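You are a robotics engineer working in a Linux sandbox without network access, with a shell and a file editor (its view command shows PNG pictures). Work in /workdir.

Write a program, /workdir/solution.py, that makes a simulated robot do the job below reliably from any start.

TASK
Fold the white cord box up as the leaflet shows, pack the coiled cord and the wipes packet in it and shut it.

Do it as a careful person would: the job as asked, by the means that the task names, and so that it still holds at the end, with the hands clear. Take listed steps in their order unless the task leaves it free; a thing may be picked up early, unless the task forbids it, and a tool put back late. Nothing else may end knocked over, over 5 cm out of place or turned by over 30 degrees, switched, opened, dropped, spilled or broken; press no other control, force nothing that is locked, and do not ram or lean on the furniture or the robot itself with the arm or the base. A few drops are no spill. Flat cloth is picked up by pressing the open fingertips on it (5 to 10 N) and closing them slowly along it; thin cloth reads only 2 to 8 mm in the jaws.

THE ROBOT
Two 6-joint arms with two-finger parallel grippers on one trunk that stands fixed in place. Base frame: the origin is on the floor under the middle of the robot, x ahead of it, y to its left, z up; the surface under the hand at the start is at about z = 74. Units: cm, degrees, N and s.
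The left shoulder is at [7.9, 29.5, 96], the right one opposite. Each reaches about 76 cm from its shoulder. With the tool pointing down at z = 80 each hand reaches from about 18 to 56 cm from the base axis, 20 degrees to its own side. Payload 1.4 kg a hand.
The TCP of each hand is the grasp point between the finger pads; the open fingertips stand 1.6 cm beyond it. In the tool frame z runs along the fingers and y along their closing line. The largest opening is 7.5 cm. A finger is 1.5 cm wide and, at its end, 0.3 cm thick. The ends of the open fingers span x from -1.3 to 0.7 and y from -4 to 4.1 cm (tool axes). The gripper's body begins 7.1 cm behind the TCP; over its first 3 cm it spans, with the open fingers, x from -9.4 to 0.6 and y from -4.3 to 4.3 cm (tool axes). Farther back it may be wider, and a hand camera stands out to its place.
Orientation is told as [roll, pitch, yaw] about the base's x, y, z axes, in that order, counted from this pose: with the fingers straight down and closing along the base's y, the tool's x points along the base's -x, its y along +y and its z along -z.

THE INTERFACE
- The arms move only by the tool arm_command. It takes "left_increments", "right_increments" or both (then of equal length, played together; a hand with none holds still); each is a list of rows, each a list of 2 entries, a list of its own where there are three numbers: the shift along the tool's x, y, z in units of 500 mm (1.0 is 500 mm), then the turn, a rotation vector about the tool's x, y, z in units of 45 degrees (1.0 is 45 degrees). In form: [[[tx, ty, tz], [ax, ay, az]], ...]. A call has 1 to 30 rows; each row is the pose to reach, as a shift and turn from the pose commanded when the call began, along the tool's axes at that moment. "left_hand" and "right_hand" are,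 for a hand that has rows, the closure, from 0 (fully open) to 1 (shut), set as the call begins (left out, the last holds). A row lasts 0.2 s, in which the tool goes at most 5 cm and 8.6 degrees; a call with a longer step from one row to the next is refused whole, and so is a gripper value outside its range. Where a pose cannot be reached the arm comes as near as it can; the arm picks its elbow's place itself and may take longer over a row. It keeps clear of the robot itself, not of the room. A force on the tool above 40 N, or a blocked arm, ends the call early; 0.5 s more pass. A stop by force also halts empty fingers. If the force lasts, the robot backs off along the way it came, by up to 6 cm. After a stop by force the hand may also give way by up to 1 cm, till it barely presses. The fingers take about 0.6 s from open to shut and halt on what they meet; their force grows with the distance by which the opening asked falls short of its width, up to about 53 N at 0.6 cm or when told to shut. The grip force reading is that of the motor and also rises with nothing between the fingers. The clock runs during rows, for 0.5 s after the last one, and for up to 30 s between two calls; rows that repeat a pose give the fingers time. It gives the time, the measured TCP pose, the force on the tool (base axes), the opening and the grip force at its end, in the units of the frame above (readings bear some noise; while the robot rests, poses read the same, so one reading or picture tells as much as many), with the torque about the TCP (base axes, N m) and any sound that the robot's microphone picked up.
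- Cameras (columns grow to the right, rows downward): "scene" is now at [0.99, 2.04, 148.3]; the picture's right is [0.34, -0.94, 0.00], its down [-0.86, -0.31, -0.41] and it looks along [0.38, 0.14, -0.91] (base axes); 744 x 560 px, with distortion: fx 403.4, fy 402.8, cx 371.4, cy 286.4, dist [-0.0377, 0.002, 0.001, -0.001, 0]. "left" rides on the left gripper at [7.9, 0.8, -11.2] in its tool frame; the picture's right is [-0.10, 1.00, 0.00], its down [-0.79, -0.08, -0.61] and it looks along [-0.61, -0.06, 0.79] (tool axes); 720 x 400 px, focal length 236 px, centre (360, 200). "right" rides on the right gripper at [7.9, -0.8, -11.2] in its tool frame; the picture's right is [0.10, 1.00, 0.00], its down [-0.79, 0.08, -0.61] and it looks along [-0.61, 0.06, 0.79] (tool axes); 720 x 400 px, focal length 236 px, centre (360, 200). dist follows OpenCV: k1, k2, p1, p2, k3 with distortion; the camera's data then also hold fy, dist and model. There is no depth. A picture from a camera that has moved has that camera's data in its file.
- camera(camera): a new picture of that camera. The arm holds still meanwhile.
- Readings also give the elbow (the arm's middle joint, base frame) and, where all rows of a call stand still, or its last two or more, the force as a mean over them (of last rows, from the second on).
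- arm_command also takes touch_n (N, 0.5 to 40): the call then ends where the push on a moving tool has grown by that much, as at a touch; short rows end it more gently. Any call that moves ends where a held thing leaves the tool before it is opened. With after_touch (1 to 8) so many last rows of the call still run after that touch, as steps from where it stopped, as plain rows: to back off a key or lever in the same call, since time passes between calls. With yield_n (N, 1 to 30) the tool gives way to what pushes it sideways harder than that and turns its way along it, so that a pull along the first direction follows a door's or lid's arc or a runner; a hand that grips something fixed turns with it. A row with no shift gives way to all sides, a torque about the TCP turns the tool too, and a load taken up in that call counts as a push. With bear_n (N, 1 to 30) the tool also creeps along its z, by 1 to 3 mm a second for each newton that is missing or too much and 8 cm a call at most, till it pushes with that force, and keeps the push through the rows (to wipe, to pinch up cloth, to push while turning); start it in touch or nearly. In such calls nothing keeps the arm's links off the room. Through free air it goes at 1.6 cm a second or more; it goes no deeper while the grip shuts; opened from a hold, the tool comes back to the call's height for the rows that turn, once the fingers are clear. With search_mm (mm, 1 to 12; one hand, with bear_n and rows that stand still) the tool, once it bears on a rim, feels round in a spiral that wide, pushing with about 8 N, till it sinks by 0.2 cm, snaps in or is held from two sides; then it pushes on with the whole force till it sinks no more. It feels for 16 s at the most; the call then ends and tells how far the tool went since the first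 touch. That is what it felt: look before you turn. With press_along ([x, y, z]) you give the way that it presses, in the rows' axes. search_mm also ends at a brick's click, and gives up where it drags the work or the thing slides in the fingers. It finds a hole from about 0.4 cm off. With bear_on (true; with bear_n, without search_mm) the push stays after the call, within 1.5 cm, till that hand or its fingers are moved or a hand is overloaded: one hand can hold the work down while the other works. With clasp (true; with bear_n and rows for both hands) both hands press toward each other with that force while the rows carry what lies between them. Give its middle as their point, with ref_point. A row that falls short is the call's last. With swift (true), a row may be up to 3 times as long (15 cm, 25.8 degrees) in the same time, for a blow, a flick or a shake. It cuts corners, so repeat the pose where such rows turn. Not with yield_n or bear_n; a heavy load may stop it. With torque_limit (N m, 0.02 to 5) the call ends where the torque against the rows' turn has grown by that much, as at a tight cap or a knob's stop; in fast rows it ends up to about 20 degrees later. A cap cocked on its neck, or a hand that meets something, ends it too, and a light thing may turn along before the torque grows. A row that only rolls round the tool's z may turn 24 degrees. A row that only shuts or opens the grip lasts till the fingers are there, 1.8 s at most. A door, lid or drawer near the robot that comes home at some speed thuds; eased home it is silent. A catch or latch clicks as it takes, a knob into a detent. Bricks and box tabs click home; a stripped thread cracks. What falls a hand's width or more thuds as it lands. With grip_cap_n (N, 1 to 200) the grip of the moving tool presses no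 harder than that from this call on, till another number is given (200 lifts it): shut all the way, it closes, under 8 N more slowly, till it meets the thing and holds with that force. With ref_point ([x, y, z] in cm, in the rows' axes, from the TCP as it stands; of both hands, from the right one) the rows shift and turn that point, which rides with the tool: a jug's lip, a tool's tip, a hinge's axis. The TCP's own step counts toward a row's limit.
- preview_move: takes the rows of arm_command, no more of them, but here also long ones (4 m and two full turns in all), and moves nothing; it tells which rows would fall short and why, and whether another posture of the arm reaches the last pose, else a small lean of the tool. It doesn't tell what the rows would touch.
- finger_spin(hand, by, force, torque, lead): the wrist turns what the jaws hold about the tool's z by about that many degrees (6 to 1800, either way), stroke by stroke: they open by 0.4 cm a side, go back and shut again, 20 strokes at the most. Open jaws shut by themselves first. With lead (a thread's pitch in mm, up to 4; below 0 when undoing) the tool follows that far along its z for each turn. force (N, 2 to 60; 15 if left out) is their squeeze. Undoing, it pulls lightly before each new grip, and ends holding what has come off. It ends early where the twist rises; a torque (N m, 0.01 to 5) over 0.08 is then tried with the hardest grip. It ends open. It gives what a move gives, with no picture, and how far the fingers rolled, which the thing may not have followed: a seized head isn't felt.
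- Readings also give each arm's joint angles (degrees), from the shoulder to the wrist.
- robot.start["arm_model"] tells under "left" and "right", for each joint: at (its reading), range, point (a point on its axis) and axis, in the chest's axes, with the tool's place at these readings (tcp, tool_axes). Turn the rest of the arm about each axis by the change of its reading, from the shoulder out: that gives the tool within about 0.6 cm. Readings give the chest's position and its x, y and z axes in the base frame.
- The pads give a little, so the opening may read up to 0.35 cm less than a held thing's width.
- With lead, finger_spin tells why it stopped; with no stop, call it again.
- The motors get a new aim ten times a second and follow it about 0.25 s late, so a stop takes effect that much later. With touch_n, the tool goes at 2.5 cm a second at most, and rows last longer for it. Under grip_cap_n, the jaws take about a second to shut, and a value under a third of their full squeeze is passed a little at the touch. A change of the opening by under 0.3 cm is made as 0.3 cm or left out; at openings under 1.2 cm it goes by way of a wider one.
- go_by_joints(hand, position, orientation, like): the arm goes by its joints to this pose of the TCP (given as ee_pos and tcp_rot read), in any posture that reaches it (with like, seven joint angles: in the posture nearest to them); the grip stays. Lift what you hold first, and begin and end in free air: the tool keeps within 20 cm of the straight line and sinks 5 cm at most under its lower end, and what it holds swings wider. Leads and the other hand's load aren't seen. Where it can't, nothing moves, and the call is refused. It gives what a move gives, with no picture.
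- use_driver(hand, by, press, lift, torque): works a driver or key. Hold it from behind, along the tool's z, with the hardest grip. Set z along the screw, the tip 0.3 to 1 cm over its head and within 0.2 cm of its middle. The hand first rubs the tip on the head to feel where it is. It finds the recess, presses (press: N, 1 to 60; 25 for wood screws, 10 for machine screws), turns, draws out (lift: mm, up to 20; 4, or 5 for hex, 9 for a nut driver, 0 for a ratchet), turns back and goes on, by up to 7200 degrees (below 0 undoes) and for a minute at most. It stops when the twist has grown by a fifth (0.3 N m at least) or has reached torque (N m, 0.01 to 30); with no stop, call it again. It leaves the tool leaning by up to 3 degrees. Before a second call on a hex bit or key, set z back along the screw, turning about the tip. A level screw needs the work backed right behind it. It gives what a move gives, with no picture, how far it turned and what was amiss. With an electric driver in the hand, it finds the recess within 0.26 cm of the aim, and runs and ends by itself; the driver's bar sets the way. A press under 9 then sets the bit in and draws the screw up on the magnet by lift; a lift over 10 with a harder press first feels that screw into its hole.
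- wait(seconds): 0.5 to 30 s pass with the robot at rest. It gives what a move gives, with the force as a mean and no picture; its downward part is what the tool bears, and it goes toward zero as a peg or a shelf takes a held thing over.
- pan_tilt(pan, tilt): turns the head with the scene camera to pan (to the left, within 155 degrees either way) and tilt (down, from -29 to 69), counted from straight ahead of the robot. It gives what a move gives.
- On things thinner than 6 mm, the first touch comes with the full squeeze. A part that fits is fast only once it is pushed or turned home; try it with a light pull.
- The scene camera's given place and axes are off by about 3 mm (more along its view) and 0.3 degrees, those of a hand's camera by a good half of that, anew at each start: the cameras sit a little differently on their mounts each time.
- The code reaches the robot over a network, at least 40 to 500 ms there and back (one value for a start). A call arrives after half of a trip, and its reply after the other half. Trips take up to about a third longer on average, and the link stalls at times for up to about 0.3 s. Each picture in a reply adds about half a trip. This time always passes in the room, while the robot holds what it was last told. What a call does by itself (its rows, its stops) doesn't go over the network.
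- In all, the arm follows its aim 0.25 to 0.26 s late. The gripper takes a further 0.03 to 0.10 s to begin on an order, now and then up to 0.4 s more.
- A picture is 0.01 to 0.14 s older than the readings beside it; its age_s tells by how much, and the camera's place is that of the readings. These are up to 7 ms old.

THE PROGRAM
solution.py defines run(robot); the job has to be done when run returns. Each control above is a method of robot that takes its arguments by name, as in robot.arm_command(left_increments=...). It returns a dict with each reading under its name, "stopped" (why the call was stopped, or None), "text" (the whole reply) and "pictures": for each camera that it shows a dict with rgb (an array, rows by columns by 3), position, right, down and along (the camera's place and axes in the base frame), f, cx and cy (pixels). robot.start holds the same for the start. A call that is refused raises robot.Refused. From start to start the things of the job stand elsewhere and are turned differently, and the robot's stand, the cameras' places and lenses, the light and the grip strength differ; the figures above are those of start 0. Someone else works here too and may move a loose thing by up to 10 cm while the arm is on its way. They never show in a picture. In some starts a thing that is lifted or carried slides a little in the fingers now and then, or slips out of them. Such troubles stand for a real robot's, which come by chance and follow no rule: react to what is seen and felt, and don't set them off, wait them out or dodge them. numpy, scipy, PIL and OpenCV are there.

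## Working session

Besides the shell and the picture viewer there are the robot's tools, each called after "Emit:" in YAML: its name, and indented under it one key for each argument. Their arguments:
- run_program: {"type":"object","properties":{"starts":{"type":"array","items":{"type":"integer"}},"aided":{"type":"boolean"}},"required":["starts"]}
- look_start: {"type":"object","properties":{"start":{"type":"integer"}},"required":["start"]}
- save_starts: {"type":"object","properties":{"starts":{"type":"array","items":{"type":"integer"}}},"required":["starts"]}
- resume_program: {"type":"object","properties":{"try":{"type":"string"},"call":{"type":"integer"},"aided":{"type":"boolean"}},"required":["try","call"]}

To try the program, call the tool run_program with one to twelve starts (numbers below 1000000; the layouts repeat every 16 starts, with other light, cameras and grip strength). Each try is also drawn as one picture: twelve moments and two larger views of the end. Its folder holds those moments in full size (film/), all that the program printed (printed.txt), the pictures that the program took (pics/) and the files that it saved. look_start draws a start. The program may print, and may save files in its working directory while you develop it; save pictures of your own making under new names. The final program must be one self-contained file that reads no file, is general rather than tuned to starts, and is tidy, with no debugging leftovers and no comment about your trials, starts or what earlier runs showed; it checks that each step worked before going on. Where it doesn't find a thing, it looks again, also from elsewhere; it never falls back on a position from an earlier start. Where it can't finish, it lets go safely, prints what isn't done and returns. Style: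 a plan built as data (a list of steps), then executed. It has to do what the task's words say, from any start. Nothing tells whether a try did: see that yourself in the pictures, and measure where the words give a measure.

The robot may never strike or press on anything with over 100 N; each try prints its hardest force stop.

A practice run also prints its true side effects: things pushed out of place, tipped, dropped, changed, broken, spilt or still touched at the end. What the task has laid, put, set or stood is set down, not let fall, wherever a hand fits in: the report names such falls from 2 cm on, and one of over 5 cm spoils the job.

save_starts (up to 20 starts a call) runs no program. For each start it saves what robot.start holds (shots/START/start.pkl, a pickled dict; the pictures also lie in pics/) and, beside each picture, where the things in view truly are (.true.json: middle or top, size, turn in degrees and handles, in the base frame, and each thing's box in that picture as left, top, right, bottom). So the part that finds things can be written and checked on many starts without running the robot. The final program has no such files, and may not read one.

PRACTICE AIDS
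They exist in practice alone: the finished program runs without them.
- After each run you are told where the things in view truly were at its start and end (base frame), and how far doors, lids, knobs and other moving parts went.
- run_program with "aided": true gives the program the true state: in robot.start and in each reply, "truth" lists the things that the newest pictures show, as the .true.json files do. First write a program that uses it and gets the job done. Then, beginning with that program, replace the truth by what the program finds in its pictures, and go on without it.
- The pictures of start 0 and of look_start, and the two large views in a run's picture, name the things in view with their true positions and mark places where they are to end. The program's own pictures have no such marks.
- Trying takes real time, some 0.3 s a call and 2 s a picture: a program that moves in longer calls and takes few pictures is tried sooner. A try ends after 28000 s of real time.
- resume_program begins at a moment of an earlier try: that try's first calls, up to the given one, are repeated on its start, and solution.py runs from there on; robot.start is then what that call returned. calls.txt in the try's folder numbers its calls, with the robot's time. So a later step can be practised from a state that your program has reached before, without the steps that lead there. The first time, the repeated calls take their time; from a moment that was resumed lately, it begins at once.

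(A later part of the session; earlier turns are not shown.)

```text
start 115: the program ran to its end; ended at 1189 s after 825 calls; force stops 0; side effects: none; picture: runs/093_start115/film.png
truly, at the start (base frame, cm): white cord box middle [38.4, 0.4, 74.1], turned -83.0 degrees; coiled cord middle [37.5, 36.1, 74.8], turned -126.0 degrees; white cord box inside top [38.6, 0.5, 74.3], turned -83.0 degrees; wipes packet middle [40.2, -20.8, 74.8], turned -157.0 degrees; white cord box right front ear middle [31.0, -11.4, 74.1], turned to -0.0 degrees (shut 90.0, open 0.0); white cord box right side middle [39.8, -10.2, 74.1], turned to -0.0 degrees (shut 90.0, open 0.0); white cord box front wall middle [29.9, -0.7, 74.1], turned to -0.0 degrees (shut 90.0, open 0.0); white cord box wall top middle [27.2, -1.0, 74.1], turned to -0.0 degrees (shut 90.0, open 0.0); white cord box inner wall middle [24.6, -1.4, 74.1], turned to 0.0 degrees (shut 90.0, open 0.0); white cord box right back ear middle [48.3, -9.1, 74.1], turned to 0.0 degrees (shut 90.0, open 0.0); white cord box left front ear middle [28.3, 10.0, 74.1], turned to -0.0 degrees (shut 90.0, open 0.0); white cord box left side middle [37.0, 11.1, 74.1], turned to -0.0 degrees (shut 90.0, open 0.0); white cord box back wall middle [47.0, 1.6, 74.1], turned to -0.0 degrees (shut 90.0, open 0.0); white cord box left back ear middle [45.5, 12.2, 74.1], turned to 0.0 degrees (shut 90.0, open 0.0); white cord box right lid wing middle [56.5, -7.0, 74.1], turned to 0.0 degrees (shut 90.0, open 0.0); white cord box lid middle [55.0, 2.6, 74.1], turned to -0.0 degrees (shut 90.0, open 0.0)
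truly, at the end (base frame, cm): coiled cord middle [36.4, 3.0, 75.1], turned 149.0 degrees; white cord box inside top [33.8, 3.6, 74.3], turned 0.0 degrees; orange patch cord middle [34.3, -36.0, 74.2]; blue patch cord middle [33.9, -45.4, 74.2]; orange plug middle [47.9, -33.6, 74.5], turned -90.0 degrees; orange plug middle [47.9, -38.4, 74.5], turned -90.0 degrees; blue plug middle [47.5, -43.0, 74.5], turned -90.0 degrees; blue plug middle [47.5, -47.8, 74.5], turned -90.0 degrees; white cord box back wall middle [33.8, 9.8, 76.5], turned to 87.4 degrees (shut 90.0, open 0.0); white cord box right back ear middle [39.6, 9.3, 76.5], turned to 89.5 degrees (shut 90.0, open 0.0); teal plug middle [47.9, -52.4, 74.5], turned -90.0 degrees; white cord box lid middle [33.8, 4.1, 78.7], turned to 94.3 degrees (shut 90.0, open 0.0); white cord box left lid wing middle [25.8, 3.9, 76.9], turned to 88.8 degrees (shut 90.0, open 0.0); white cord box left side middle [25.4, 3.4, 76.5], turned to 89.5 degrees (shut 90.0, open 0.0); white cord box wall top middle [33.8, -2.5, 78.9], turned to 84.5 degrees (shut 90.0, open 0.0); light source middle [61.8, -46.0, 78.6], turned -90.0 degrees
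truly, parts that move: white cord box right front ear turns from 90 (shut) to 0 (open) degrees: -0 at the start, -12.2 to 155.5 on the way, 89.6 at the end; white cord box right side turns from 90 (shut) to 0 (open) degrees: -0 at the start, -0 to 140.3 on the way, 89.5 at the end; white cord box front wall turns from 90 (shut) to 0 (open) degrees: -0 at the start, -0 to 92.7 on the way, 89.4 at the end; white cord box wall top turns from 90 (shut) to 0 (open) degrees: -0 at the start, -0 to 98.8 on the way, 84.5 at the end; white cord box inner wall turns from 90 (shut) to 0 (open) degrees: 0 at the start, 0 to 107.6 on the way, 94.5 at the end; white cord box right back ear turns from 90 (shut) to 0 (open) degrees: 0 at the start, -12.2 to 163.3 on the way, 89.5 at the end; white cord box left front ear turns from 90 (shut) to 0 (open) degrees: -0 at the start, -11.9 to 163.7 on the way, 89.6 at the end; white cord box left side turns from 90 (shut) to 0 (open) degrees: -0 at the start, -0.2 to 140.2 on the way, 89.5 at the end
The box is folded, packed and shut.

start 116: the program ran to its end; ended at 1273 s after 859 calls; force stops 0; side effects: none; picture: runs/093_start116/film.png
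truly, at the start (base frame, cm): white cord box middle [37.6, 4.7, 74.1], turned -91.0 degrees; coiled cord middle [48.0, 26.0, 74.8], turned 103.0 degrees; white cord box inside top [37.8, 4.7, 74.3], turned -91.0 degrees; wipes packet middle [33.4, -21.0, 74.8], turned 142.0 degrees; white cord box right front ear middle [28.6, -6.0, 74.1], turned to -0.0 degrees (shut 90.0, open 0.0); white cord box right side middle [37.5, -6.1, 74.1], turned to -0.0 degrees (shut 90.0, open 0.0); white cord box wall top middle [26.3, 4.8, 74.1], turned to -0.0 degrees (shut 90.0, open 0.0); white cord box front wall middle [29.0, 4.8, 74.1], turned to -0.0 degrees (shut 90.0, open 0.0); white cord box inner wall middle [23.6, 4.8, 74.1], turned to 0.0 degrees (shut 90.0, open 0.0); white cord box left front ear middle [28.9, 15.5, 74.1], turned to -0.0 degrees (shut 90.0, open 0.0); white cord box right back ear middle [46.0, -6.1, 74.1], turned to 0.0 degrees (shut 90.0, open 0.0); white cord box left side middle [37.7, 15.5, 74.1], turned to -0.0 degrees (shut 90.0, open 0.0); white cord box back wall middle [46.2, 4.6, 74.1], turned to -0.0 degrees (shut 90.0, open 0.0); white cord box left back ear middle [46.3, 15.3, 74.1], turned to 0.0 degrees (shut 90.0, open 0.0); white cord box right lid wing middle [54.5, -5.2, 74.1], turned to 0.0 degrees (shut 90.0, open 0.0); white cord box lid middle [54.3, 4.5, 74.1], turned to -0.0 degrees (shut 90.0, open 0.0)
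truly, at the end (base frame, cm): coiled cord middle [35.8, 3.4, 75.1], turned -15.0 degrees; white cord box inside top [33.6, 3.4, 74.3], turned 0.0 degrees; orange patch cord middle [34.3, -41.0, 74.2]; blue patch cord middle [33.9, -50.4, 74.2]; orange plug middle [47.9, -38.6, 74.5], turned -90.0 degrees; orange plug middle [47.9, -43.4, 74.5], turned -90.0 degrees; blue plug middle [47.5, -48.0, 74.5], turned -90.0 degrees; white cord box back wall middle [33.6, 9.6, 76.5], turned to 87.4 degrees (shut 90.0, open 0.0); blue plug middle [47.5, -52.8, 74.5], turned -90.0 degrees; white cord box lid middle [33.6, 3.9, 78.7], turned to 94.4 degrees (shut 90.0, open 0.0); teal plug middle [47.9, -57.4, 74.5], turned -90.0 degrees; white cord box left lid wing middle [25.6, 3.7, 76.9], turned to 88.5 degrees (shut 90.0, open 0.0); white cord box left side middle [25.2, 3.2, 76.5], turned to 89.5 degrees (shut 90.0, open 0.0); white cord box wall top middle [33.6, -2.7, 78.9], turned to 81.4 degrees (shut 90.0, open 0.0); white cord box right lid wing middle [41.6, 3.7, 76.9], turned to 88.5 degrees (shut 90.0, open 0.0); white cord box right side middle [42.0, 3.2, 76.5], turned to 89.5 degrees (shut 90.0, open 0.0)
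truly, parts that move: white cord box right front ear turns from 90 (shut) to 0 (open) degrees: -0 at the start, -12 to 159.1 on the way, 89.6 at the end; white cord box right side turns from 90 (shut) to 0 (open) degrees: -0 at the start, -0 to 140.2 on the way, 89.5 at the end; white cord box wall top turns from 90 (shut) to 0 (open) degrees: -0 at the start, -0 to 97.7 on the way, 81.4 at the end; white cord box front wall turns from 90 (shut) to 0 (open) degrees: -0 at the start, -0 to 92.6 on the way, 89.5 at the end; white cord box inner wall turns from 90 (shut) to 0 (open) degrees: 0 at the start, 0 to 106.3 on the way, 97.7 at the end; white cord box left front ear turns from 90 (shut) to 0 (open) degrees: -0 at the start, -11 to 163.7 on the way, 89.6 at the end; white cord box right back ear turns from 90 (shut) to 0 (open) degrees: 0 at the start, -12 to 161.9 on the way, 89.4 at the end; white cord box left side turns from 90 (shut) to 0 (open) degrees: -0 at the start, -0.2 to 139.8 on the way, 89.5 at the end
The box is folded, packed and shut.

start 117: the program ran to its end; ended at 1143 s after 835 calls; force stops 0; side effects: none; picture: runs/093_start117/film.png
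truly, at the start (base frame, cm): white cord box middle [32.9, 7.2, 74.1], turned -84.0 degrees; coiled cord middle [30.1, 31.1, 74.8], turned 142.0 degrees; white cord box inside top [33.0, 7.2, 74.3], turned -84.0 degrees; wipes packet middle [37.2, -19.1, 74.8], turned -38.0 degrees; white cord box right side middle [34.0, -3.5, 74.1], turned to -0.0 degrees (shut 90.0, open 0.0); white cord box left back ear middle [40.2, 18.8, 74.1], turned to 0.0 degrees (shut 90.0, open 0.0); white cord box right front ear middle [25.2, -4.5, 74.1], turned to -0.0 degrees (shut 90.0, open 0.0); white cord box left side middle [31.7, 17.9, 74.1], turned to -0.0 degrees (shut 90.0, open 0.0); white cord box right back ear middle [42.5, -2.6, 74.1], turned to 0.0 degrees (shut 90.0, open 0.0); white cord box left lid wing middle [48.7, 18.6, 74.1], turned to 0.0 degrees (shut 90.0, open 0.0); white cord box front wall middle [24.3, 6.2, 74.1], turned to -0.0 degrees (shut 90.0, open 0.0); white cord box left front ear middle [22.9, 16.9, 74.1], turned to -0.0 degrees (shut 90.0, open 0.0); white cord box back wall middle [41.4, 8.1, 74.1], turned to -0.0 degrees (shut 90.0, open 0.0); white cord box wall top middle [21.6, 6.0, 74.1], turned to -0.0 degrees (shut 90.0, open 0.0); white cord box inner wall middle [19.0, 5.7, 74.1], turned to 0.0 degrees (shut 90.0, open 0.0); white cord box lid middle [49.5, 8.9, 74.1], turned to -0.0 degrees (shut 90.0, open 0.0)
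truly, at the end (base frame, cm): coiled cord middle [36.8, 4.4, 75.1], turned -13.0 degrees; white cord box inside top [33.9, 3.8, 74.3], turned 0.0 degrees; blue patch cord middle [28.9, -40.4, 74.2]; orange patch cord middle [29.3, -31.0, 74.2]; blue plug middle [42.5, -38.0, 74.5], turned -90.0 degrees; orange plug middle [42.9, -33.4, 74.5], turned -90.0 degrees; blue plug middle [42.5, -42.8, 74.5], turned -90.0 degrees; orange plug middle [42.9, -28.6, 74.5], turned -90.0 degrees; teal plug middle [42.9, -47.4, 74.5], turned -90.0 degrees; light source middle [56.8, -41.0, 78.6], turned -90.0 degrees; white cord box back wall middle [34.0, 10.0, 76.5], turned to 87.4 degrees (shut 90.0, open 0.0); white cord box lid middle [33.9, 4.4, 78.7], turned to 94.2 degrees (shut 90.0, open 0.0); green plug middle [42.5, -61.6, 74.5], turned -90.0 degrees; white cord box left lid wing middle [26.0, 4.2, 76.9], turned to 88.6 degrees (shut 90.0, open 0.0); white cord box left side middle [25.5, 3.7, 76.5], turned to 89.5 degrees (shut 90.0, open 0.0); white cord box wall top middle [33.9, -2.3, 78.9], turned to 81.0 degrees (shut 90.0, open 0.0)
truly, parts that move: white cord box right side turns from 90 (shut) to 0 (open) degrees: -0 at the start, -0 to 138.1 on the way, 89.5 at the end; white cord box left back ear turns from 90 (shut) to 0 (open) degrees: 0 at the start, -7.9 to 161.8 on the way, 89.3 at the end; white cord box right front ear turns from 90 (shut) to 0 (open) degrees: -0 at the start, -7.5 to 159 on the way, 89.6 at the end; white cord box left side turns from 90 (shut) to 0 (open) degrees: -0 at the start, -0.2 to 138.3 on the way, 89.5 at the end; white cord box right back ear turns from 90 (shut) to 0 (open) degrees: 0 at the start, -7.5 to 161.9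 on the way, 89.3 at the end; white cord box left lid wing turns from 90 (shut) to 0 (open) degrees: 0 at the start, 0 to 149.5 on the way, 88.6 at the end; white cord box front wall turns from 90 (shut) to 0 (open) degrees: -0 at the start, -0 to 93.2 on the way, 89.5 at the end; white cord box left front ear turns from 90 (shut) to 0 (open) degrees: -0 at the start, -7.9 to 163.7 on the way, 89.6 at the end
The box is folded, packed and shut.

start 118: the program ran to its end; ended at 1021 s after 691 calls; force stops 0; side effects: none; picture: runs/093_start118/film.png
truly, at the start (base frame, cm): white cord box middle [44.5, -0.5, 74.1], turned -84.0 degrees; coiled cord middle [49.1, 23.3, 74.8], turned -87.0 degrees; white cord box inside top [44.7, -0.5, 74.3], turned -84.0 degrees; wipes packet middle [49.2, -22.5, 74.8], turned 90.0 degrees; white cord box right front ear middle [36.9, -12.2, 74.1], turned to -0.0 degrees (shut 90.0, open 0.0); white cord box left front ear middle [34.6, 9.2, 74.1], turned to -0.0 degrees (shut 90.0, open 0.0); white cord box left side middle [43.4, 10.2, 74.1], turned to 0.0 degrees (shut 90.0, open 0.0); white cord box right side middle [45.7, -11.3, 74.1], turned to 0.0 degrees (shut 90.0, open 0.0); white cord box wall top middle [33.3, -1.8, 74.1], turned to -0.0 degrees (shut 90.0, open 0.0); white cord box front wall middle [35.9, -1.5, 74.1], turned to -0.0 degrees (shut 90.0, open 0.0); white cord box inner wall middle [30.6, -2.1, 74.1], turned to -0.0 degrees (shut 90.0, open 0.0); white cord box left back ear middle [51.9, 11.1, 74.1], turned to 0.0 degrees (shut 90.0, open 0.0); white cord box right back ear middle [54.2, -10.3, 74.1], turned to 0.0 degrees (shut 90.0, open 0.0); white cord box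 back wall middle [53.1, 0.4, 74.1], turned to -0.0 degrees (shut 90.0, open 0.0); white cord box left lid wing middle [60.4, 10.9, 74.1], turned to 0.0 degrees (shut 90.0, open 0.0); white cord box right lid wing middle [62.5, -8.3, 74.1], turned to 0.0 degrees (shut 90.0, open 0.0)
truly, at the end (base frame, cm): white cord box middle [38.2, 5.5, 74.1], turned -6.0 degrees; coiled cord middle [46.5, 40.9, 74.8], turned -108.0 degrees; white cord box inside top [38.2, 5.7, 74.3], turned -6.0 degrees; wipes packet middle [54.5, -33.9, 74.8], turned 0.0 degrees; white cord box lid flap middle [40.4, 26.0, 85.1], turned to -5.1 degrees (shut 90.0, open 0.0); white cord box left lid wing middle [31.7, 19.9, 82.2], turned to 89.9 degrees (shut 90.0, open 0.0); white cord box lid middle [39.7, 19.9, 80.6], turned to -1.7 degrees (shut 90.0, open 0.0); white cord box right lid wing middle [47.6, 18.2, 82.2], turned to 88.8 degrees (shut 90.0, open 0.0); orange patch cord middle [44.3, -46.0, 74.2]; white cord box left back ear middle [33.0, 12.0, 76.5], turned to 90.1 degrees (shut 90.0, open 0.0); white cord box back wall middle [39.1, 13.5, 75.6], turned to 39.1 degrees (shut 90.0, open 0.0); blue patch cord middle [43.9, -55.4, 74.2]; white cord box right back ear middle [44.6, 10.9, 76.5], turned to 87.2 degrees (shut 90.0, open 0.0); white cord box left side middle [29.8, 6.4, 76.5], turned to 88.8 degrees (shut 90.0, open 0.0); orange plug middle [57.9, -43.6, 74.5], turned -90.0 degrees; orange plug middle [57.9, -48.4, 74.5], turned -90.0 degrees
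truly, parts that move: white cord box right front ear turns from 90 (shut) to 0 (open) degrees: -0 at the start, -6.5 to 155.9 on the way, 89.6 at the end; white cord box left front ear turns from 90 (shut) to 0 (open) degrees: -0 at the start, -10.1 to 163.8 on the way, 89.6 at the end; white cord box left side turns from 90 (shut) to 0 (open) degrees: 0 at the start, -0.2 to 139.4 on the way, 88.8 at the end; white cord box right side turns from 90 (shut) to 0 (open) degrees: 0 at the start, 0 to 137.6 on the way, 88.8 at the end; white cord box wall top turns from 90 (shut) to 0 (open) degrees: -0 at the start, -0 to 97.9 on the way, 82.3 at the end; white cord box front wall turns from 90 (shut) to 0 (open) degrees: -0 at the start, -0.3 to 92.9 on the way, 89.4 at the end; white cord box inner wall turns from 90 (shut) to 0 (open) degrees: -0 at the start, -0 to 106.2 on the way, 96.7 at the end; white cord box left back ear turns from 90 (shut) to 0 (open) degrees: 0 at the start, -10.1 to 161.6 on the way, 90.1 at the end
Could not fold the lid's flap: the left arm cannot reach [41.3 30.4 89.3].
Could not fold the lid's flap: the left arm cannot reach [41.2 30.4 89.3].
Could not fold the lid's flap: the left arm cannot reach [41.2 30.4 89.3].
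Could not fold the lid's flap: the left arm cannot reach [41.2 30.4 89.3].
Not done: fold the lid's flap; pack the cord; pack the wipes; leave room for the lid's wings; shut the lid.

start 119: the program ran to its end; ended at 1185 s after 873 calls; force stops 1, the hardest at 40 N; side effects: none; picture: runs/093_start119/film.png
truly, at the start (base frame, cm): white cord box middle [37.6, 4.3, 74.1], turned -90.0 degrees; coiled cord middle [31.8, 30.9, 74.8], turned -27.0 degrees; white cord box inside top [37.8, 4.3, 74.3], turned -90.0 degrees; wipes packet middle [41.3, -20.2, 74.8], turned -118.0 degrees; blue patch cord middle [33.9, -45.4, 74.2]; orange patch cord middle [34.3, -36.0, 74.2]; blue plug middle [47.5, -43.0, 74.5], turned -90.0 degrees; blue plug middle [47.5, -47.8, 74.5], turned -90.0 degrees; orange plug middle [47.9, -38.4, 74.5], turned -90.0 degrees; teal plug middle [47.9, -52.4, 74.5], turned -90.0 degrees; orange plug middle [47.9, -33.6, 74.5], turned -90.0 degrees; green plug middle [47.5, -66.6, 74.5], turned -90.0 degrees; purple patch cord middle [34.3, -73.6, 74.2]; light source middle [61.8, -46.0, 78.6], turned -90.0 degrees; white cord box left front ear middle [28.7, 15.0, 74.1], turned to -0.0 degrees (shut 90.0, open 0.0); purple plug middle [47.9, -71.2, 74.5], turned -90.0 degrees
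truly, at the end (base frame, cm): coiled cord middle [36.9, 4.5, 75.1], turned 154.0 degrees; white cord box inside top [34.3, 4.6, 74.3], turned 0.0 degrees; orange patch cord middle [34.3, -36.0, 74.2]; blue patch cord middle [33.9, -45.4, 74.2]; orange plug middle [47.9, -33.6, 74.5], turned -90.0 degrees; orange plug middle [47.9, -38.4, 74.5], turned -90.0 degrees; blue plug middle [47.5, -43.0, 74.5], turned -90.0 degrees; blue plug middle [47.5, -47.8, 74.5], turned -90.0 degrees; white cord box back wall middle [34.3, 10.8, 76.5], turned to 87.4 degrees (shut 90.0, open 0.0); teal plug middle [47.9, -52.4, 74.5], turned -90.0 degrees; white cord box lid middle [34.3, 5.1, 78.6], turned to 94.5 degrees (shut 90.0, open 0.0); white cord box left lid wing middle [26.3, 4.9, 76.9], turned to 88.9 degrees (shut 90.0, open 0.0); white cord box left side middle [25.9, 4.4, 76.5], turned to 89.6 degrees (shut 90.0, open 0.0); light source middle [61.8, -46.0, 78.6], turned -90.0 degrees; white cord box right lid wing middle [42.3, 4.9, 76.9], turned to 87.7 degrees (shut 90.0, open 0.0); white cord box wall top middle [34.3, -1.6, 78.9], turned to 82.5 degrees (shut 90.0, open 0.0)
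truly, parts that move: white cord box left front ear turns from 90 (shut) to 0 (open) degrees: -0 at the start, -8.8 to 163.4 on the way, 89.6 at the end; white cord box left side turns from 90 (shut) to 0 (open) degrees: -0 at the start, -0.2 to 138.8 on the way, 89.6 at the end; white cord box left back ear turns from 90 (shut) to 0 (open) degrees: 0 at the start, -8.8 to 162.5 on the way, 89.3 at the end; white cord box right front ear turns from 90 (shut) to 0 (open) degrees: -0 at the start, -11.2 to 156.5 on the way, 89.6 at the end; white cord box right side turns from 90 (shut) to 0 (open) degrees: -0 at the start, -0 to 139.9 on the way, 89.6 at the end; white cord box back wall turns from 90 (shut) to 0 (open) degrees: -0 at the start, -11.9 to 90.5 on the way, 87.4 at the end; white cord box front wall turns from 90 (shut) to 0 (open) degrees: -0 at the start, -0 to 92.8 on the way, 89.4 at the end; white cord box wall top turns from 90 (shut) to 0 (open) degrees: -0 at the start, -0 to 97.7 on the way, 82.5 at the end
The box is folded, packed and shut.

start 120: the program ran to its end; ended at 1248 s after 809 calls; force stops 0; side effects: none; picture: runs/093_start120/film.png
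truly, at the start (base frame, cm): white cord box middle [31.4, 11.6, 74.1], turned -97.0 degrees; coiled cord middle [28.1, 35.9, 74.8], turned 48.0 degrees; white cord box inside top [31.5, 11.6, 74.3], turned -97.0 degrees; wipes packet middle [30.9, -12.9, 74.8], turned -6.0 degrees; white cord box right side middle [30.0, 0.9, 74.1], turned to -0.0 degrees (shut 90.0, open 0.0); white cord box right front ear middle [21.3, 2.0, 74.1], turned to -0.0 degrees (shut 90.0, open 0.0); white cord box left side middle [32.7, 22.3, 74.1], turned to -0.0 degrees (shut 90.0, open 0.0); white cord box right back ear middle [38.5, -0.1, 74.1], turned to 0.0 degrees (shut 90.0, open 0.0); white cord box front wall middle [22.8, 12.7, 74.1], turned to -0.0 degrees (shut 90.0, open 0.0); white cord box left back ear middle [41.2, 21.2, 74.1], turned to 0.0 degrees (shut 90.0, open 0.0); white cord box wall top middle [20.1, 13.0, 74.1], turned to -0.0 degrees (shut 90.0, open 0.0); white cord box left front ear middle [23.9, 23.4, 74.1], turned to -0.0 degrees (shut 90.0, open 0.0); white cord box inner wall middle [17.5, 13.3, 74.1], turned to 0.0 degrees (shut 90.0, open 0.0); white cord box back wall middle [39.9, 10.5, 74.1], turned to -0.0 degrees (shut 90.0, open 0.0); white cord box right lid wing middle [47.0, -0.1, 74.1], turned to 0.0 degrees (shut 90.0, open 0.0); white cord box left lid wing middle [49.5, 19.1, 74.1], turned to 0.0 degrees (shut 90.0, open 0.0)
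truly, at the end (base frame, cm): coiled cord middle [36.3, 3.4, 75.1], turned -16.0 degrees; white cord box inside top [33.5, 3.2, 74.3], turned -1.0 degrees; blue patch cord middle [28.9, -40.4, 74.2]; orange patch cord middle [29.3, -31.0, 74.2]; blue plug middle [42.5, -38.0, 74.5], turned -90.0 degrees; orange plug middle [42.9, -33.4, 74.5], turned -90.0 degrees; blue plug middle [42.5, -42.8, 74.5], turned -90.0 degrees; orange plug middle [42.9, -28.6, 74.5], turned -90.0 degrees; teal plug middle [42.9, -47.4, 74.5], turned -90.0 degrees; white cord box back wall middle [33.6, 9.4, 76.5], turned to 87.4 degrees (shut 90.0, open 0.0); light source middle [56.8, -41.0, 78.6], turned -90.0 degrees; white cord box lid middle [33.5, 3.7, 78.7], turned to 94.4 degrees (shut 90.0, open 0.0); green plug middle [42.5, -61.6, 74.5], turned -90.0 degrees; white cord box left lid wing middle [25.5, 3.6, 76.9], turned to 88.7 degrees (shut 90.0, open 0.0); white cord box left side middle [25.1, 3.1, 76.5], turned to 89.5 degrees (shut 90.0, open 0.0); white cord box wall top middle [33.5, -3.0, 78.9], turned to 83.2 degrees (shut 90.0, open 0.0)
truly, parts that move: white cord box right side turns from 90 (shut) to 0 (open) degrees: -0 at the start, -0 to 138.6 on the way, 89.5 at the end; white cord box right front ear turns from 90 (shut) to 0 (open) degrees: -0 at the start, -8.5 to 155.4 on the way, 89.6 at the end; white cord box left side turns from 90 (shut) to 0 (open) degrees: -0 at the start, -0.2 to 138.7 on the way, 89.5 at the end; white cord box right back ear turns from 90 (shut) to 0 (open) degrees: 0 at the start, -8.5 to 163.7 on the way, 89.3 at the end; white cord box front wall turns from 90 (shut) to 0 (open) degrees: -0 at the start, -0 to 93.1 on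 the way, 89.4 at the end; white cord box left back ear turns from 90 (shut) to 0 (open) degrees: 0 at the start, -8.7 to 162.1 on the way, 89.3 at the end; white cord box wall top turns from 90 (shut) to 0 (open) degrees: -0 at the start, -0 to 97.5 on the way, 83.2 at the end; white cord box left front ear turns from 90 (shut) to 0 (open) degrees: -0 at the start, -8.8 to 163.3 on the way, 89.6 at the end
The box is folded, packed and shut.

start 121: the program ran to its end; ended at 1320 s after 818 calls; force stops 0; side effects: none; picture: runs/093_start121/film.png
truly, at the start (base frame, cm): white cord box middle [29.4, 15.6, 74.1], turned -108.0 degrees; coiled cord middle [49.0, 33.3, 74.8], turned -151.0 degrees; white cord box inside top [29.6, 15.5, 74.3], turned -108.0 degrees; wipes packet middle [22.5, -16.3, 74.8], turned -30.0 degrees; white cord box right side middle [26.0, 5.4, 74.1], turned to 0.0 degrees (shut 90.0, open 0.0); white cord box right back ear middle [34.1, 2.7, 74.1], turned to 0.0 degrees (shut 90.0, open 0.0); white cord box right front ear middle [17.6, 8.2, 74.1], turned to -0.0 degrees (shut 90.0, open 0.0); white cord box right lid wing middle [42.5, 1.0, 74.1], turned to 0.0 degrees (shut 90.0, open 0.0); white cord box back wall middle [37.6, 12.8, 74.1], turned to -0.0 degrees (shut 90.0, open 0.0); white cord box front wall middle [21.2, 18.3, 74.1], turned to -0.0 degrees (shut 90.0, open 0.0); white cord box lid middle [45.3, 10.3, 74.1], turned to -0.0 degrees (shut 90.0, open 0.0); white cord box wall top middle [18.7, 19.1, 74.1], turned to -0.0 degrees (shut 90.0, open 0.0); white cord box inner wall middle [16.1, 20.0, 74.1], turned to -0.0 degrees (shut 90.0, open 0.0); white cord box lid flap middle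 [52.5, 7.9, 74.1], turned to 0.0 degrees (shut 90.0, open 0.0); white cord box left side middle [32.8, 25.8, 74.1], turned to -0.0 degrees (shut 90.0, open 0.0); white cord box left back ear middle [40.9, 23.1, 74.1], turned to 0.0 degrees (shut 90.0, open 0.0)
truly, at the end (base frame, cm): coiled cord middle [36.4, 3.9, 75.1], turned 160.0 degrees; white cord box inside top [33.8, 4.0, 74.3], turned 0.0 degrees; wipes packet middle [28.7, 3.5, 75.1], turned 89.0 degrees; orange patch cord middle [29.3, -31.0, 74.2]; blue patch cord middle [28.9, -40.4, 74.2]; blue plug middle [42.5, -38.0, 74.5], turned -90.0 degrees; orange plug middle [42.9, -33.4, 74.5], turned -90.0 degrees; blue plug middle [42.5, -42.8, 74.5], turned -90.0 degrees; orange plug middle [42.9, -28.6, 74.5], turned -90.0 degrees; teal plug middle [42.9, -47.4, 74.5], turned -90.0 degrees; white cord box back wall middle [33.9, 10.2, 76.5], turned to 87.4 degrees (shut 90.0, open 0.0); light source middle [56.8, -41.0, 78.6], turned -90.0 degrees; white cord box lid middle [33.8, 4.6, 78.6], turned to 94.9 degrees (shut 90.0, open 0.0); white cord box left lid wing middle [25.9, 4.4, 76.9], turned to 88.8 degrees (shut 90.0, open 0.0); green plug middle [42.5, -61.6, 74.5], turned -90.0 degrees; white cord box left side middle [25.4, 3.9, 76.5], turned to 89.6 degrees (shut 90.0, open 0.0)
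truly, parts that move: white cord box right side turns from 90 (shut) to 0 (open) degrees: 0 at the start, 0 to 138.3 on the way, 89.6 at the end; white cord box right back ear turns from 90 (shut) to 0 (open) degrees: 0 at the start, -7.8 to 162.9 on the way, 89.3 at the end; white cord box right front ear turns from 90 (shut) to 0 (open) degrees: -0 at the start, -7.8 to 159.1 on the way, 89.6 at the end; white cord box right lid wing turns from 90 (shut) to 0 (open) degrees: 0 at the start, 0 to 148.5 on the way, 88.1 at the end; white cord box back wall turns from 90 (shut) to 0 (open) degrees: -0 at the start, -9.6 to 90.5 on the way, 87.4 at the end; white cord box front wall turns from 90 (shut) to 0 (open) degrees: -0 at the start, -0 to 93.1 on the way, 89.4 at the end; white cord box lid turns from 90 (shut) to 0 (open) degrees: -0 at the start, -5.3 to 94.9 on the way, 94.9 at the end; white cord box wall top turns from 90 (shut) to 0 (open) degrees: -0 at the start, -0 to 97.8 on the way, 83.2 at the end
The box is folded, packed and shut.

start 122: the program ran to its end; ended at 1120 s after 808 calls; force stops 0; side effects: none; picture: runs/093_start122/film.png
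truly, at the start (base frame, cm): white cord box middle [36.4, -3.4, 74.1], turned -107.0 degrees; coiled cord middle [42.6, 20.0, 74.8], turned -80.0 degrees; white cord box inside top [36.6, -3.4, 74.3], turned -107.0 degrees; wipes packet middle [38.6, -26.6, 74.8], turned -45.0 degrees; white cord box left front ear middle [31.0, 9.5, 74.1], turned to -0.0 degrees (shut 90.0, open 0.0); white cord box left side middle [39.5, 7.0, 74.1], turned to -0.0 degrees (shut 90.0, open 0.0); white cord box front wall middle [28.1, -0.9, 74.1], turned to -0.0 degrees (shut 90.0, open 0.0); white cord box wall top middle [25.6, -0.1, 74.1], turned to -0.0 degrees (shut 90.0, open 0.0); white cord box inner wall middle [23.0, 0.6, 74.1], turned to 0.0 degrees (shut 90.0, open 0.0); white cord box left back ear middle [47.7, 4.5, 74.1], turned to 0.0 degrees (shut 90.0, open 0.0); white cord box right side middle [33.4, -13.7, 74.1], turned to -0.0 degrees (shut 90.0, open 0.0); white cord box right front ear middle [24.9, -11.2, 74.1], turned to -0.0 degrees (shut 90.0, open 0.0); white cord box back wall middle [44.7, -5.8, 74.1], turned to -0.0 degrees (shut 90.0, open 0.0); white cord box right back ear middle [41.6, -16.1, 74.1], turned to 0.0 degrees (shut 90.0, open 0.0); white cord box left lid wing middle [55.5, 1.1, 74.1], turned to 0.0 degrees (shut 90.0, open 0.0); white cord box right lid wing middle [50.0, -17.5, 74.1], turned to 0.0 degrees (shut 90.0, open 0.0)
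truly, at the end (base frame, cm): coiled cord middle [36.7, 4.0, 75.1], turned 159.0 degrees; white cord box inside top [34.1, 4.0, 74.3], turned 1.0 degrees; orange patch cord middle [29.3, -46.0, 74.2]; orange plug middle [42.9, -43.6, 74.5], turned -90.0 degrees; orange plug middle [42.9, -48.4, 74.5], turned -90.0 degrees; blue patch cord middle [28.9, -55.4, 74.2]; blue plug middle [42.5, -53.0, 74.5], turned -90.0 degrees; white cord box back wall middle [34.0, 10.2, 76.5], turned to 87.3 degrees (shut 90.0, open 0.0); blue plug middle [42.5, -57.8, 74.5], turned -90.0 degrees; white cord box lid middle [34.1, 4.6, 78.8], turned to 93.3 degrees (shut 90.0, open 0.0); white cord box left lid wing middle [26.1, 4.2, 77.0], turned to 89.5 degrees (shut 90.0, open 0.0); teal plug middle [42.9, -62.4, 74.5], turned -90.0 degrees; white cord box wall top middle [34.1, -2.1, 78.9], turned to 82.8 degrees (shut 90.0, open 0.0); white cord box left side middle [25.6, 3.8, 76.5], turned to 89.3 degrees (shut 90.0, open 0.0); light source middle [56.8, -56.0, 78.6], turned -90.0 degrees; white cord box right lid wing middle [42.0, 4.4, 77.0], turned to 88.9 degrees (shut 90.0, open 0.0)
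truly, parts that move: white cord box left front ear turns from 90 (shut) to 0 (open) degrees: -0 at the start, -6.5 to 163.8 on the way, 89.6 at the end; white cord box left side turns from 90 (shut) to 0 (open) degrees: -0 at the start, -0.2 to 137.7 on the way, 89.3 at the end; white cord box front wall turns from 90 (shut) to 0 (open) degrees: -0 at the start, -0.1 to 93.1 on the way, 89.4 at the end; white cord box wall top turns from 90 (shut) to 0 (open) degrees: -0 at the start, -0 to 97.9 on the way, 82.8 at the end; white cord box inner wall turns from 90 (shut) to 0 (open) degrees: 0 at the start, 0 to 110.4 on the way, 96.3 at the end; white cord box left back ear turns from 90 (shut) to 0 (open) degrees: 0 at the start, -6.5 to 163.7 on the way, 89.3 at the end; white cord box right side turns from 90 (shut) to 0 (open) degrees: -0 at the start, -0 to 140.3 on the way, 89.3 at the end; white cord box right front ear turns from 90 (shut) to 0 (open) degrees: -0 at the start, -12.1 to 153.7 on the way, 89.6 at the end
The box is folded, packed and shut.

start 123: the program ran to its end; ended at 1484 s after 900 calls; force stops 0; side effects: none; picture: runs/093_start123/film.png
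truly, at the start (base frame, cm): white cord box middle [29.5, -6.8, 74.1], turned -79.0 degrees; coiled cord middle [46.8, 16.6, 74.8], turned 171.0 degrees; white cord box inside top [29.6, -6.8, 74.3], turned -79.0 degrees; wipes packet middle [26.5, -30.4, 74.8], turned 140.0 degrees; white cord box right side middle [31.6, -17.3, 74.1], turned to -0.0 degrees (shut 90.0, open 0.0); white cord box right back ear middle [40.0, -15.6, 74.1], turned to 0.0 degrees (shut 90.0, open 0.0); white cord box right front ear middle [22.9, -19.1, 74.1], turned to -0.0 degrees (shut 90.0, open 0.0); orange plug middle [42.9, -43.6, 74.5], turned -90.0 degrees; orange patch cord middle [29.3, -46.0, 74.2]; white cord box right lid wing middle [48.1, -12.9, 74.1], turned to 0.0 degrees (shut 90.0, open 0.0); orange plug middle [42.9, -48.4, 74.5], turned -90.0 degrees; white cord box back wall middle [37.9, -5.1, 74.1], turned to -0.0 degrees (shut 90.0, open 0.0); white cord box front wall middle [21.0, -8.5, 74.1], turned to -0.0 degrees (shut 90.0, open 0.0); white cord box wall top middle [18.4, -9.0, 74.1], turned to -0.0 degrees (shut 90.0, open 0.0); blue plug middle [42.5, -53.0, 74.5], turned -90.0 degrees; white cord box lid middle [45.9, -3.5, 74.1], turned to -0.0 degrees (shut 90.0, open 0.0)
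truly, at the end (base frame, cm): coiled cord middle [37.3, 4.1, 75.1], turned -18.0 degrees; white cord box inside top [34.7, 4.1, 74.3], turned 0.0 degrees; wipes packet middle [29.5, 3.6, 75.1], turned -91.0 degrees; orange patch cord middle [29.3, -46.0, 74.2]; orange plug middle [42.9, -43.6, 74.5], turned -90.0 degrees; orange plug middle [42.9, -48.4, 74.5], turned -90.0 degrees; blue patch cord middle [28.9, -55.4, 74.2]; blue plug middle [42.5, -53.0, 74.5], turned -90.0 degrees; white cord box back wall middle [34.7, 10.3, 76.5], turned to 87.4 degrees (shut 90.0, open 0.0); blue plug middle [42.5, -57.8, 74.5], turned -90.0 degrees; white cord box lid middle [34.7, 4.7, 78.7], turned to 94.0 degrees (shut 90.0, open 0.0); white cord box left lid wing middle [26.7, 4.5, 77.0], turned to 89.0 degrees (shut 90.0, open 0.0); white cord box left side middle [26.3, 4.0, 76.5], turned to 89.4 degrees (shut 90.0, open 0.0); teal plug middle [42.9, -62.4, 74.5], turned -90.0 degrees; light source middle [56.8, -56.0, 78.6], turned -90.0 degrees; white cord box wall top middle [34.6, -2.0, 78.9], turned to 82.5 degrees (shut 90.0, open 0.0)
truly, parts that move: white cord box right side turns from 90 (shut) to 0 (open) degrees: -0 at the start, -0 to 139.5 on the way, 89.4 at the end; white cord box right back ear turns from 90 (shut) to 0 (open) degrees: 0 at the start, -10.3 to 161.5 on the way, 89.3 at the end; white cord box right front ear turns from 90 (shut) to 0 (open) degrees: -0 at the start, -10.4 to 156.2 on the way, 89.6 at the end; white cord box right lid wing turns from 90 (shut) to 0 (open) degrees: 0 at the start, -0.3 to 150 on the way, 88.7 at the end; white cord box back wall turns from 90 (shut) to 0 (open) degrees: -0 at the start, -8.7 to 90.5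 on the way, 87.4 at the end; white cord box front wall turns from 90 (shut) to 0 (open) degrees: -0 at the start, -0 to 95.3 on the way, 89.4 at the end; white cord box wall top turns from 90 (shut) to 0 (open) degrees: -0 at the start, -0 to 98.1 on the way, 82.5 at the end; white cord box lid turns from 90 (shut) to 0 (open) degrees: -0 at the start, -3.7 to 94 on the way, 94 at the end
Could not roll the front wall over the ears till its tabs click: the fingertip is not under the front wall.
The box is folded, packed and shut.
```

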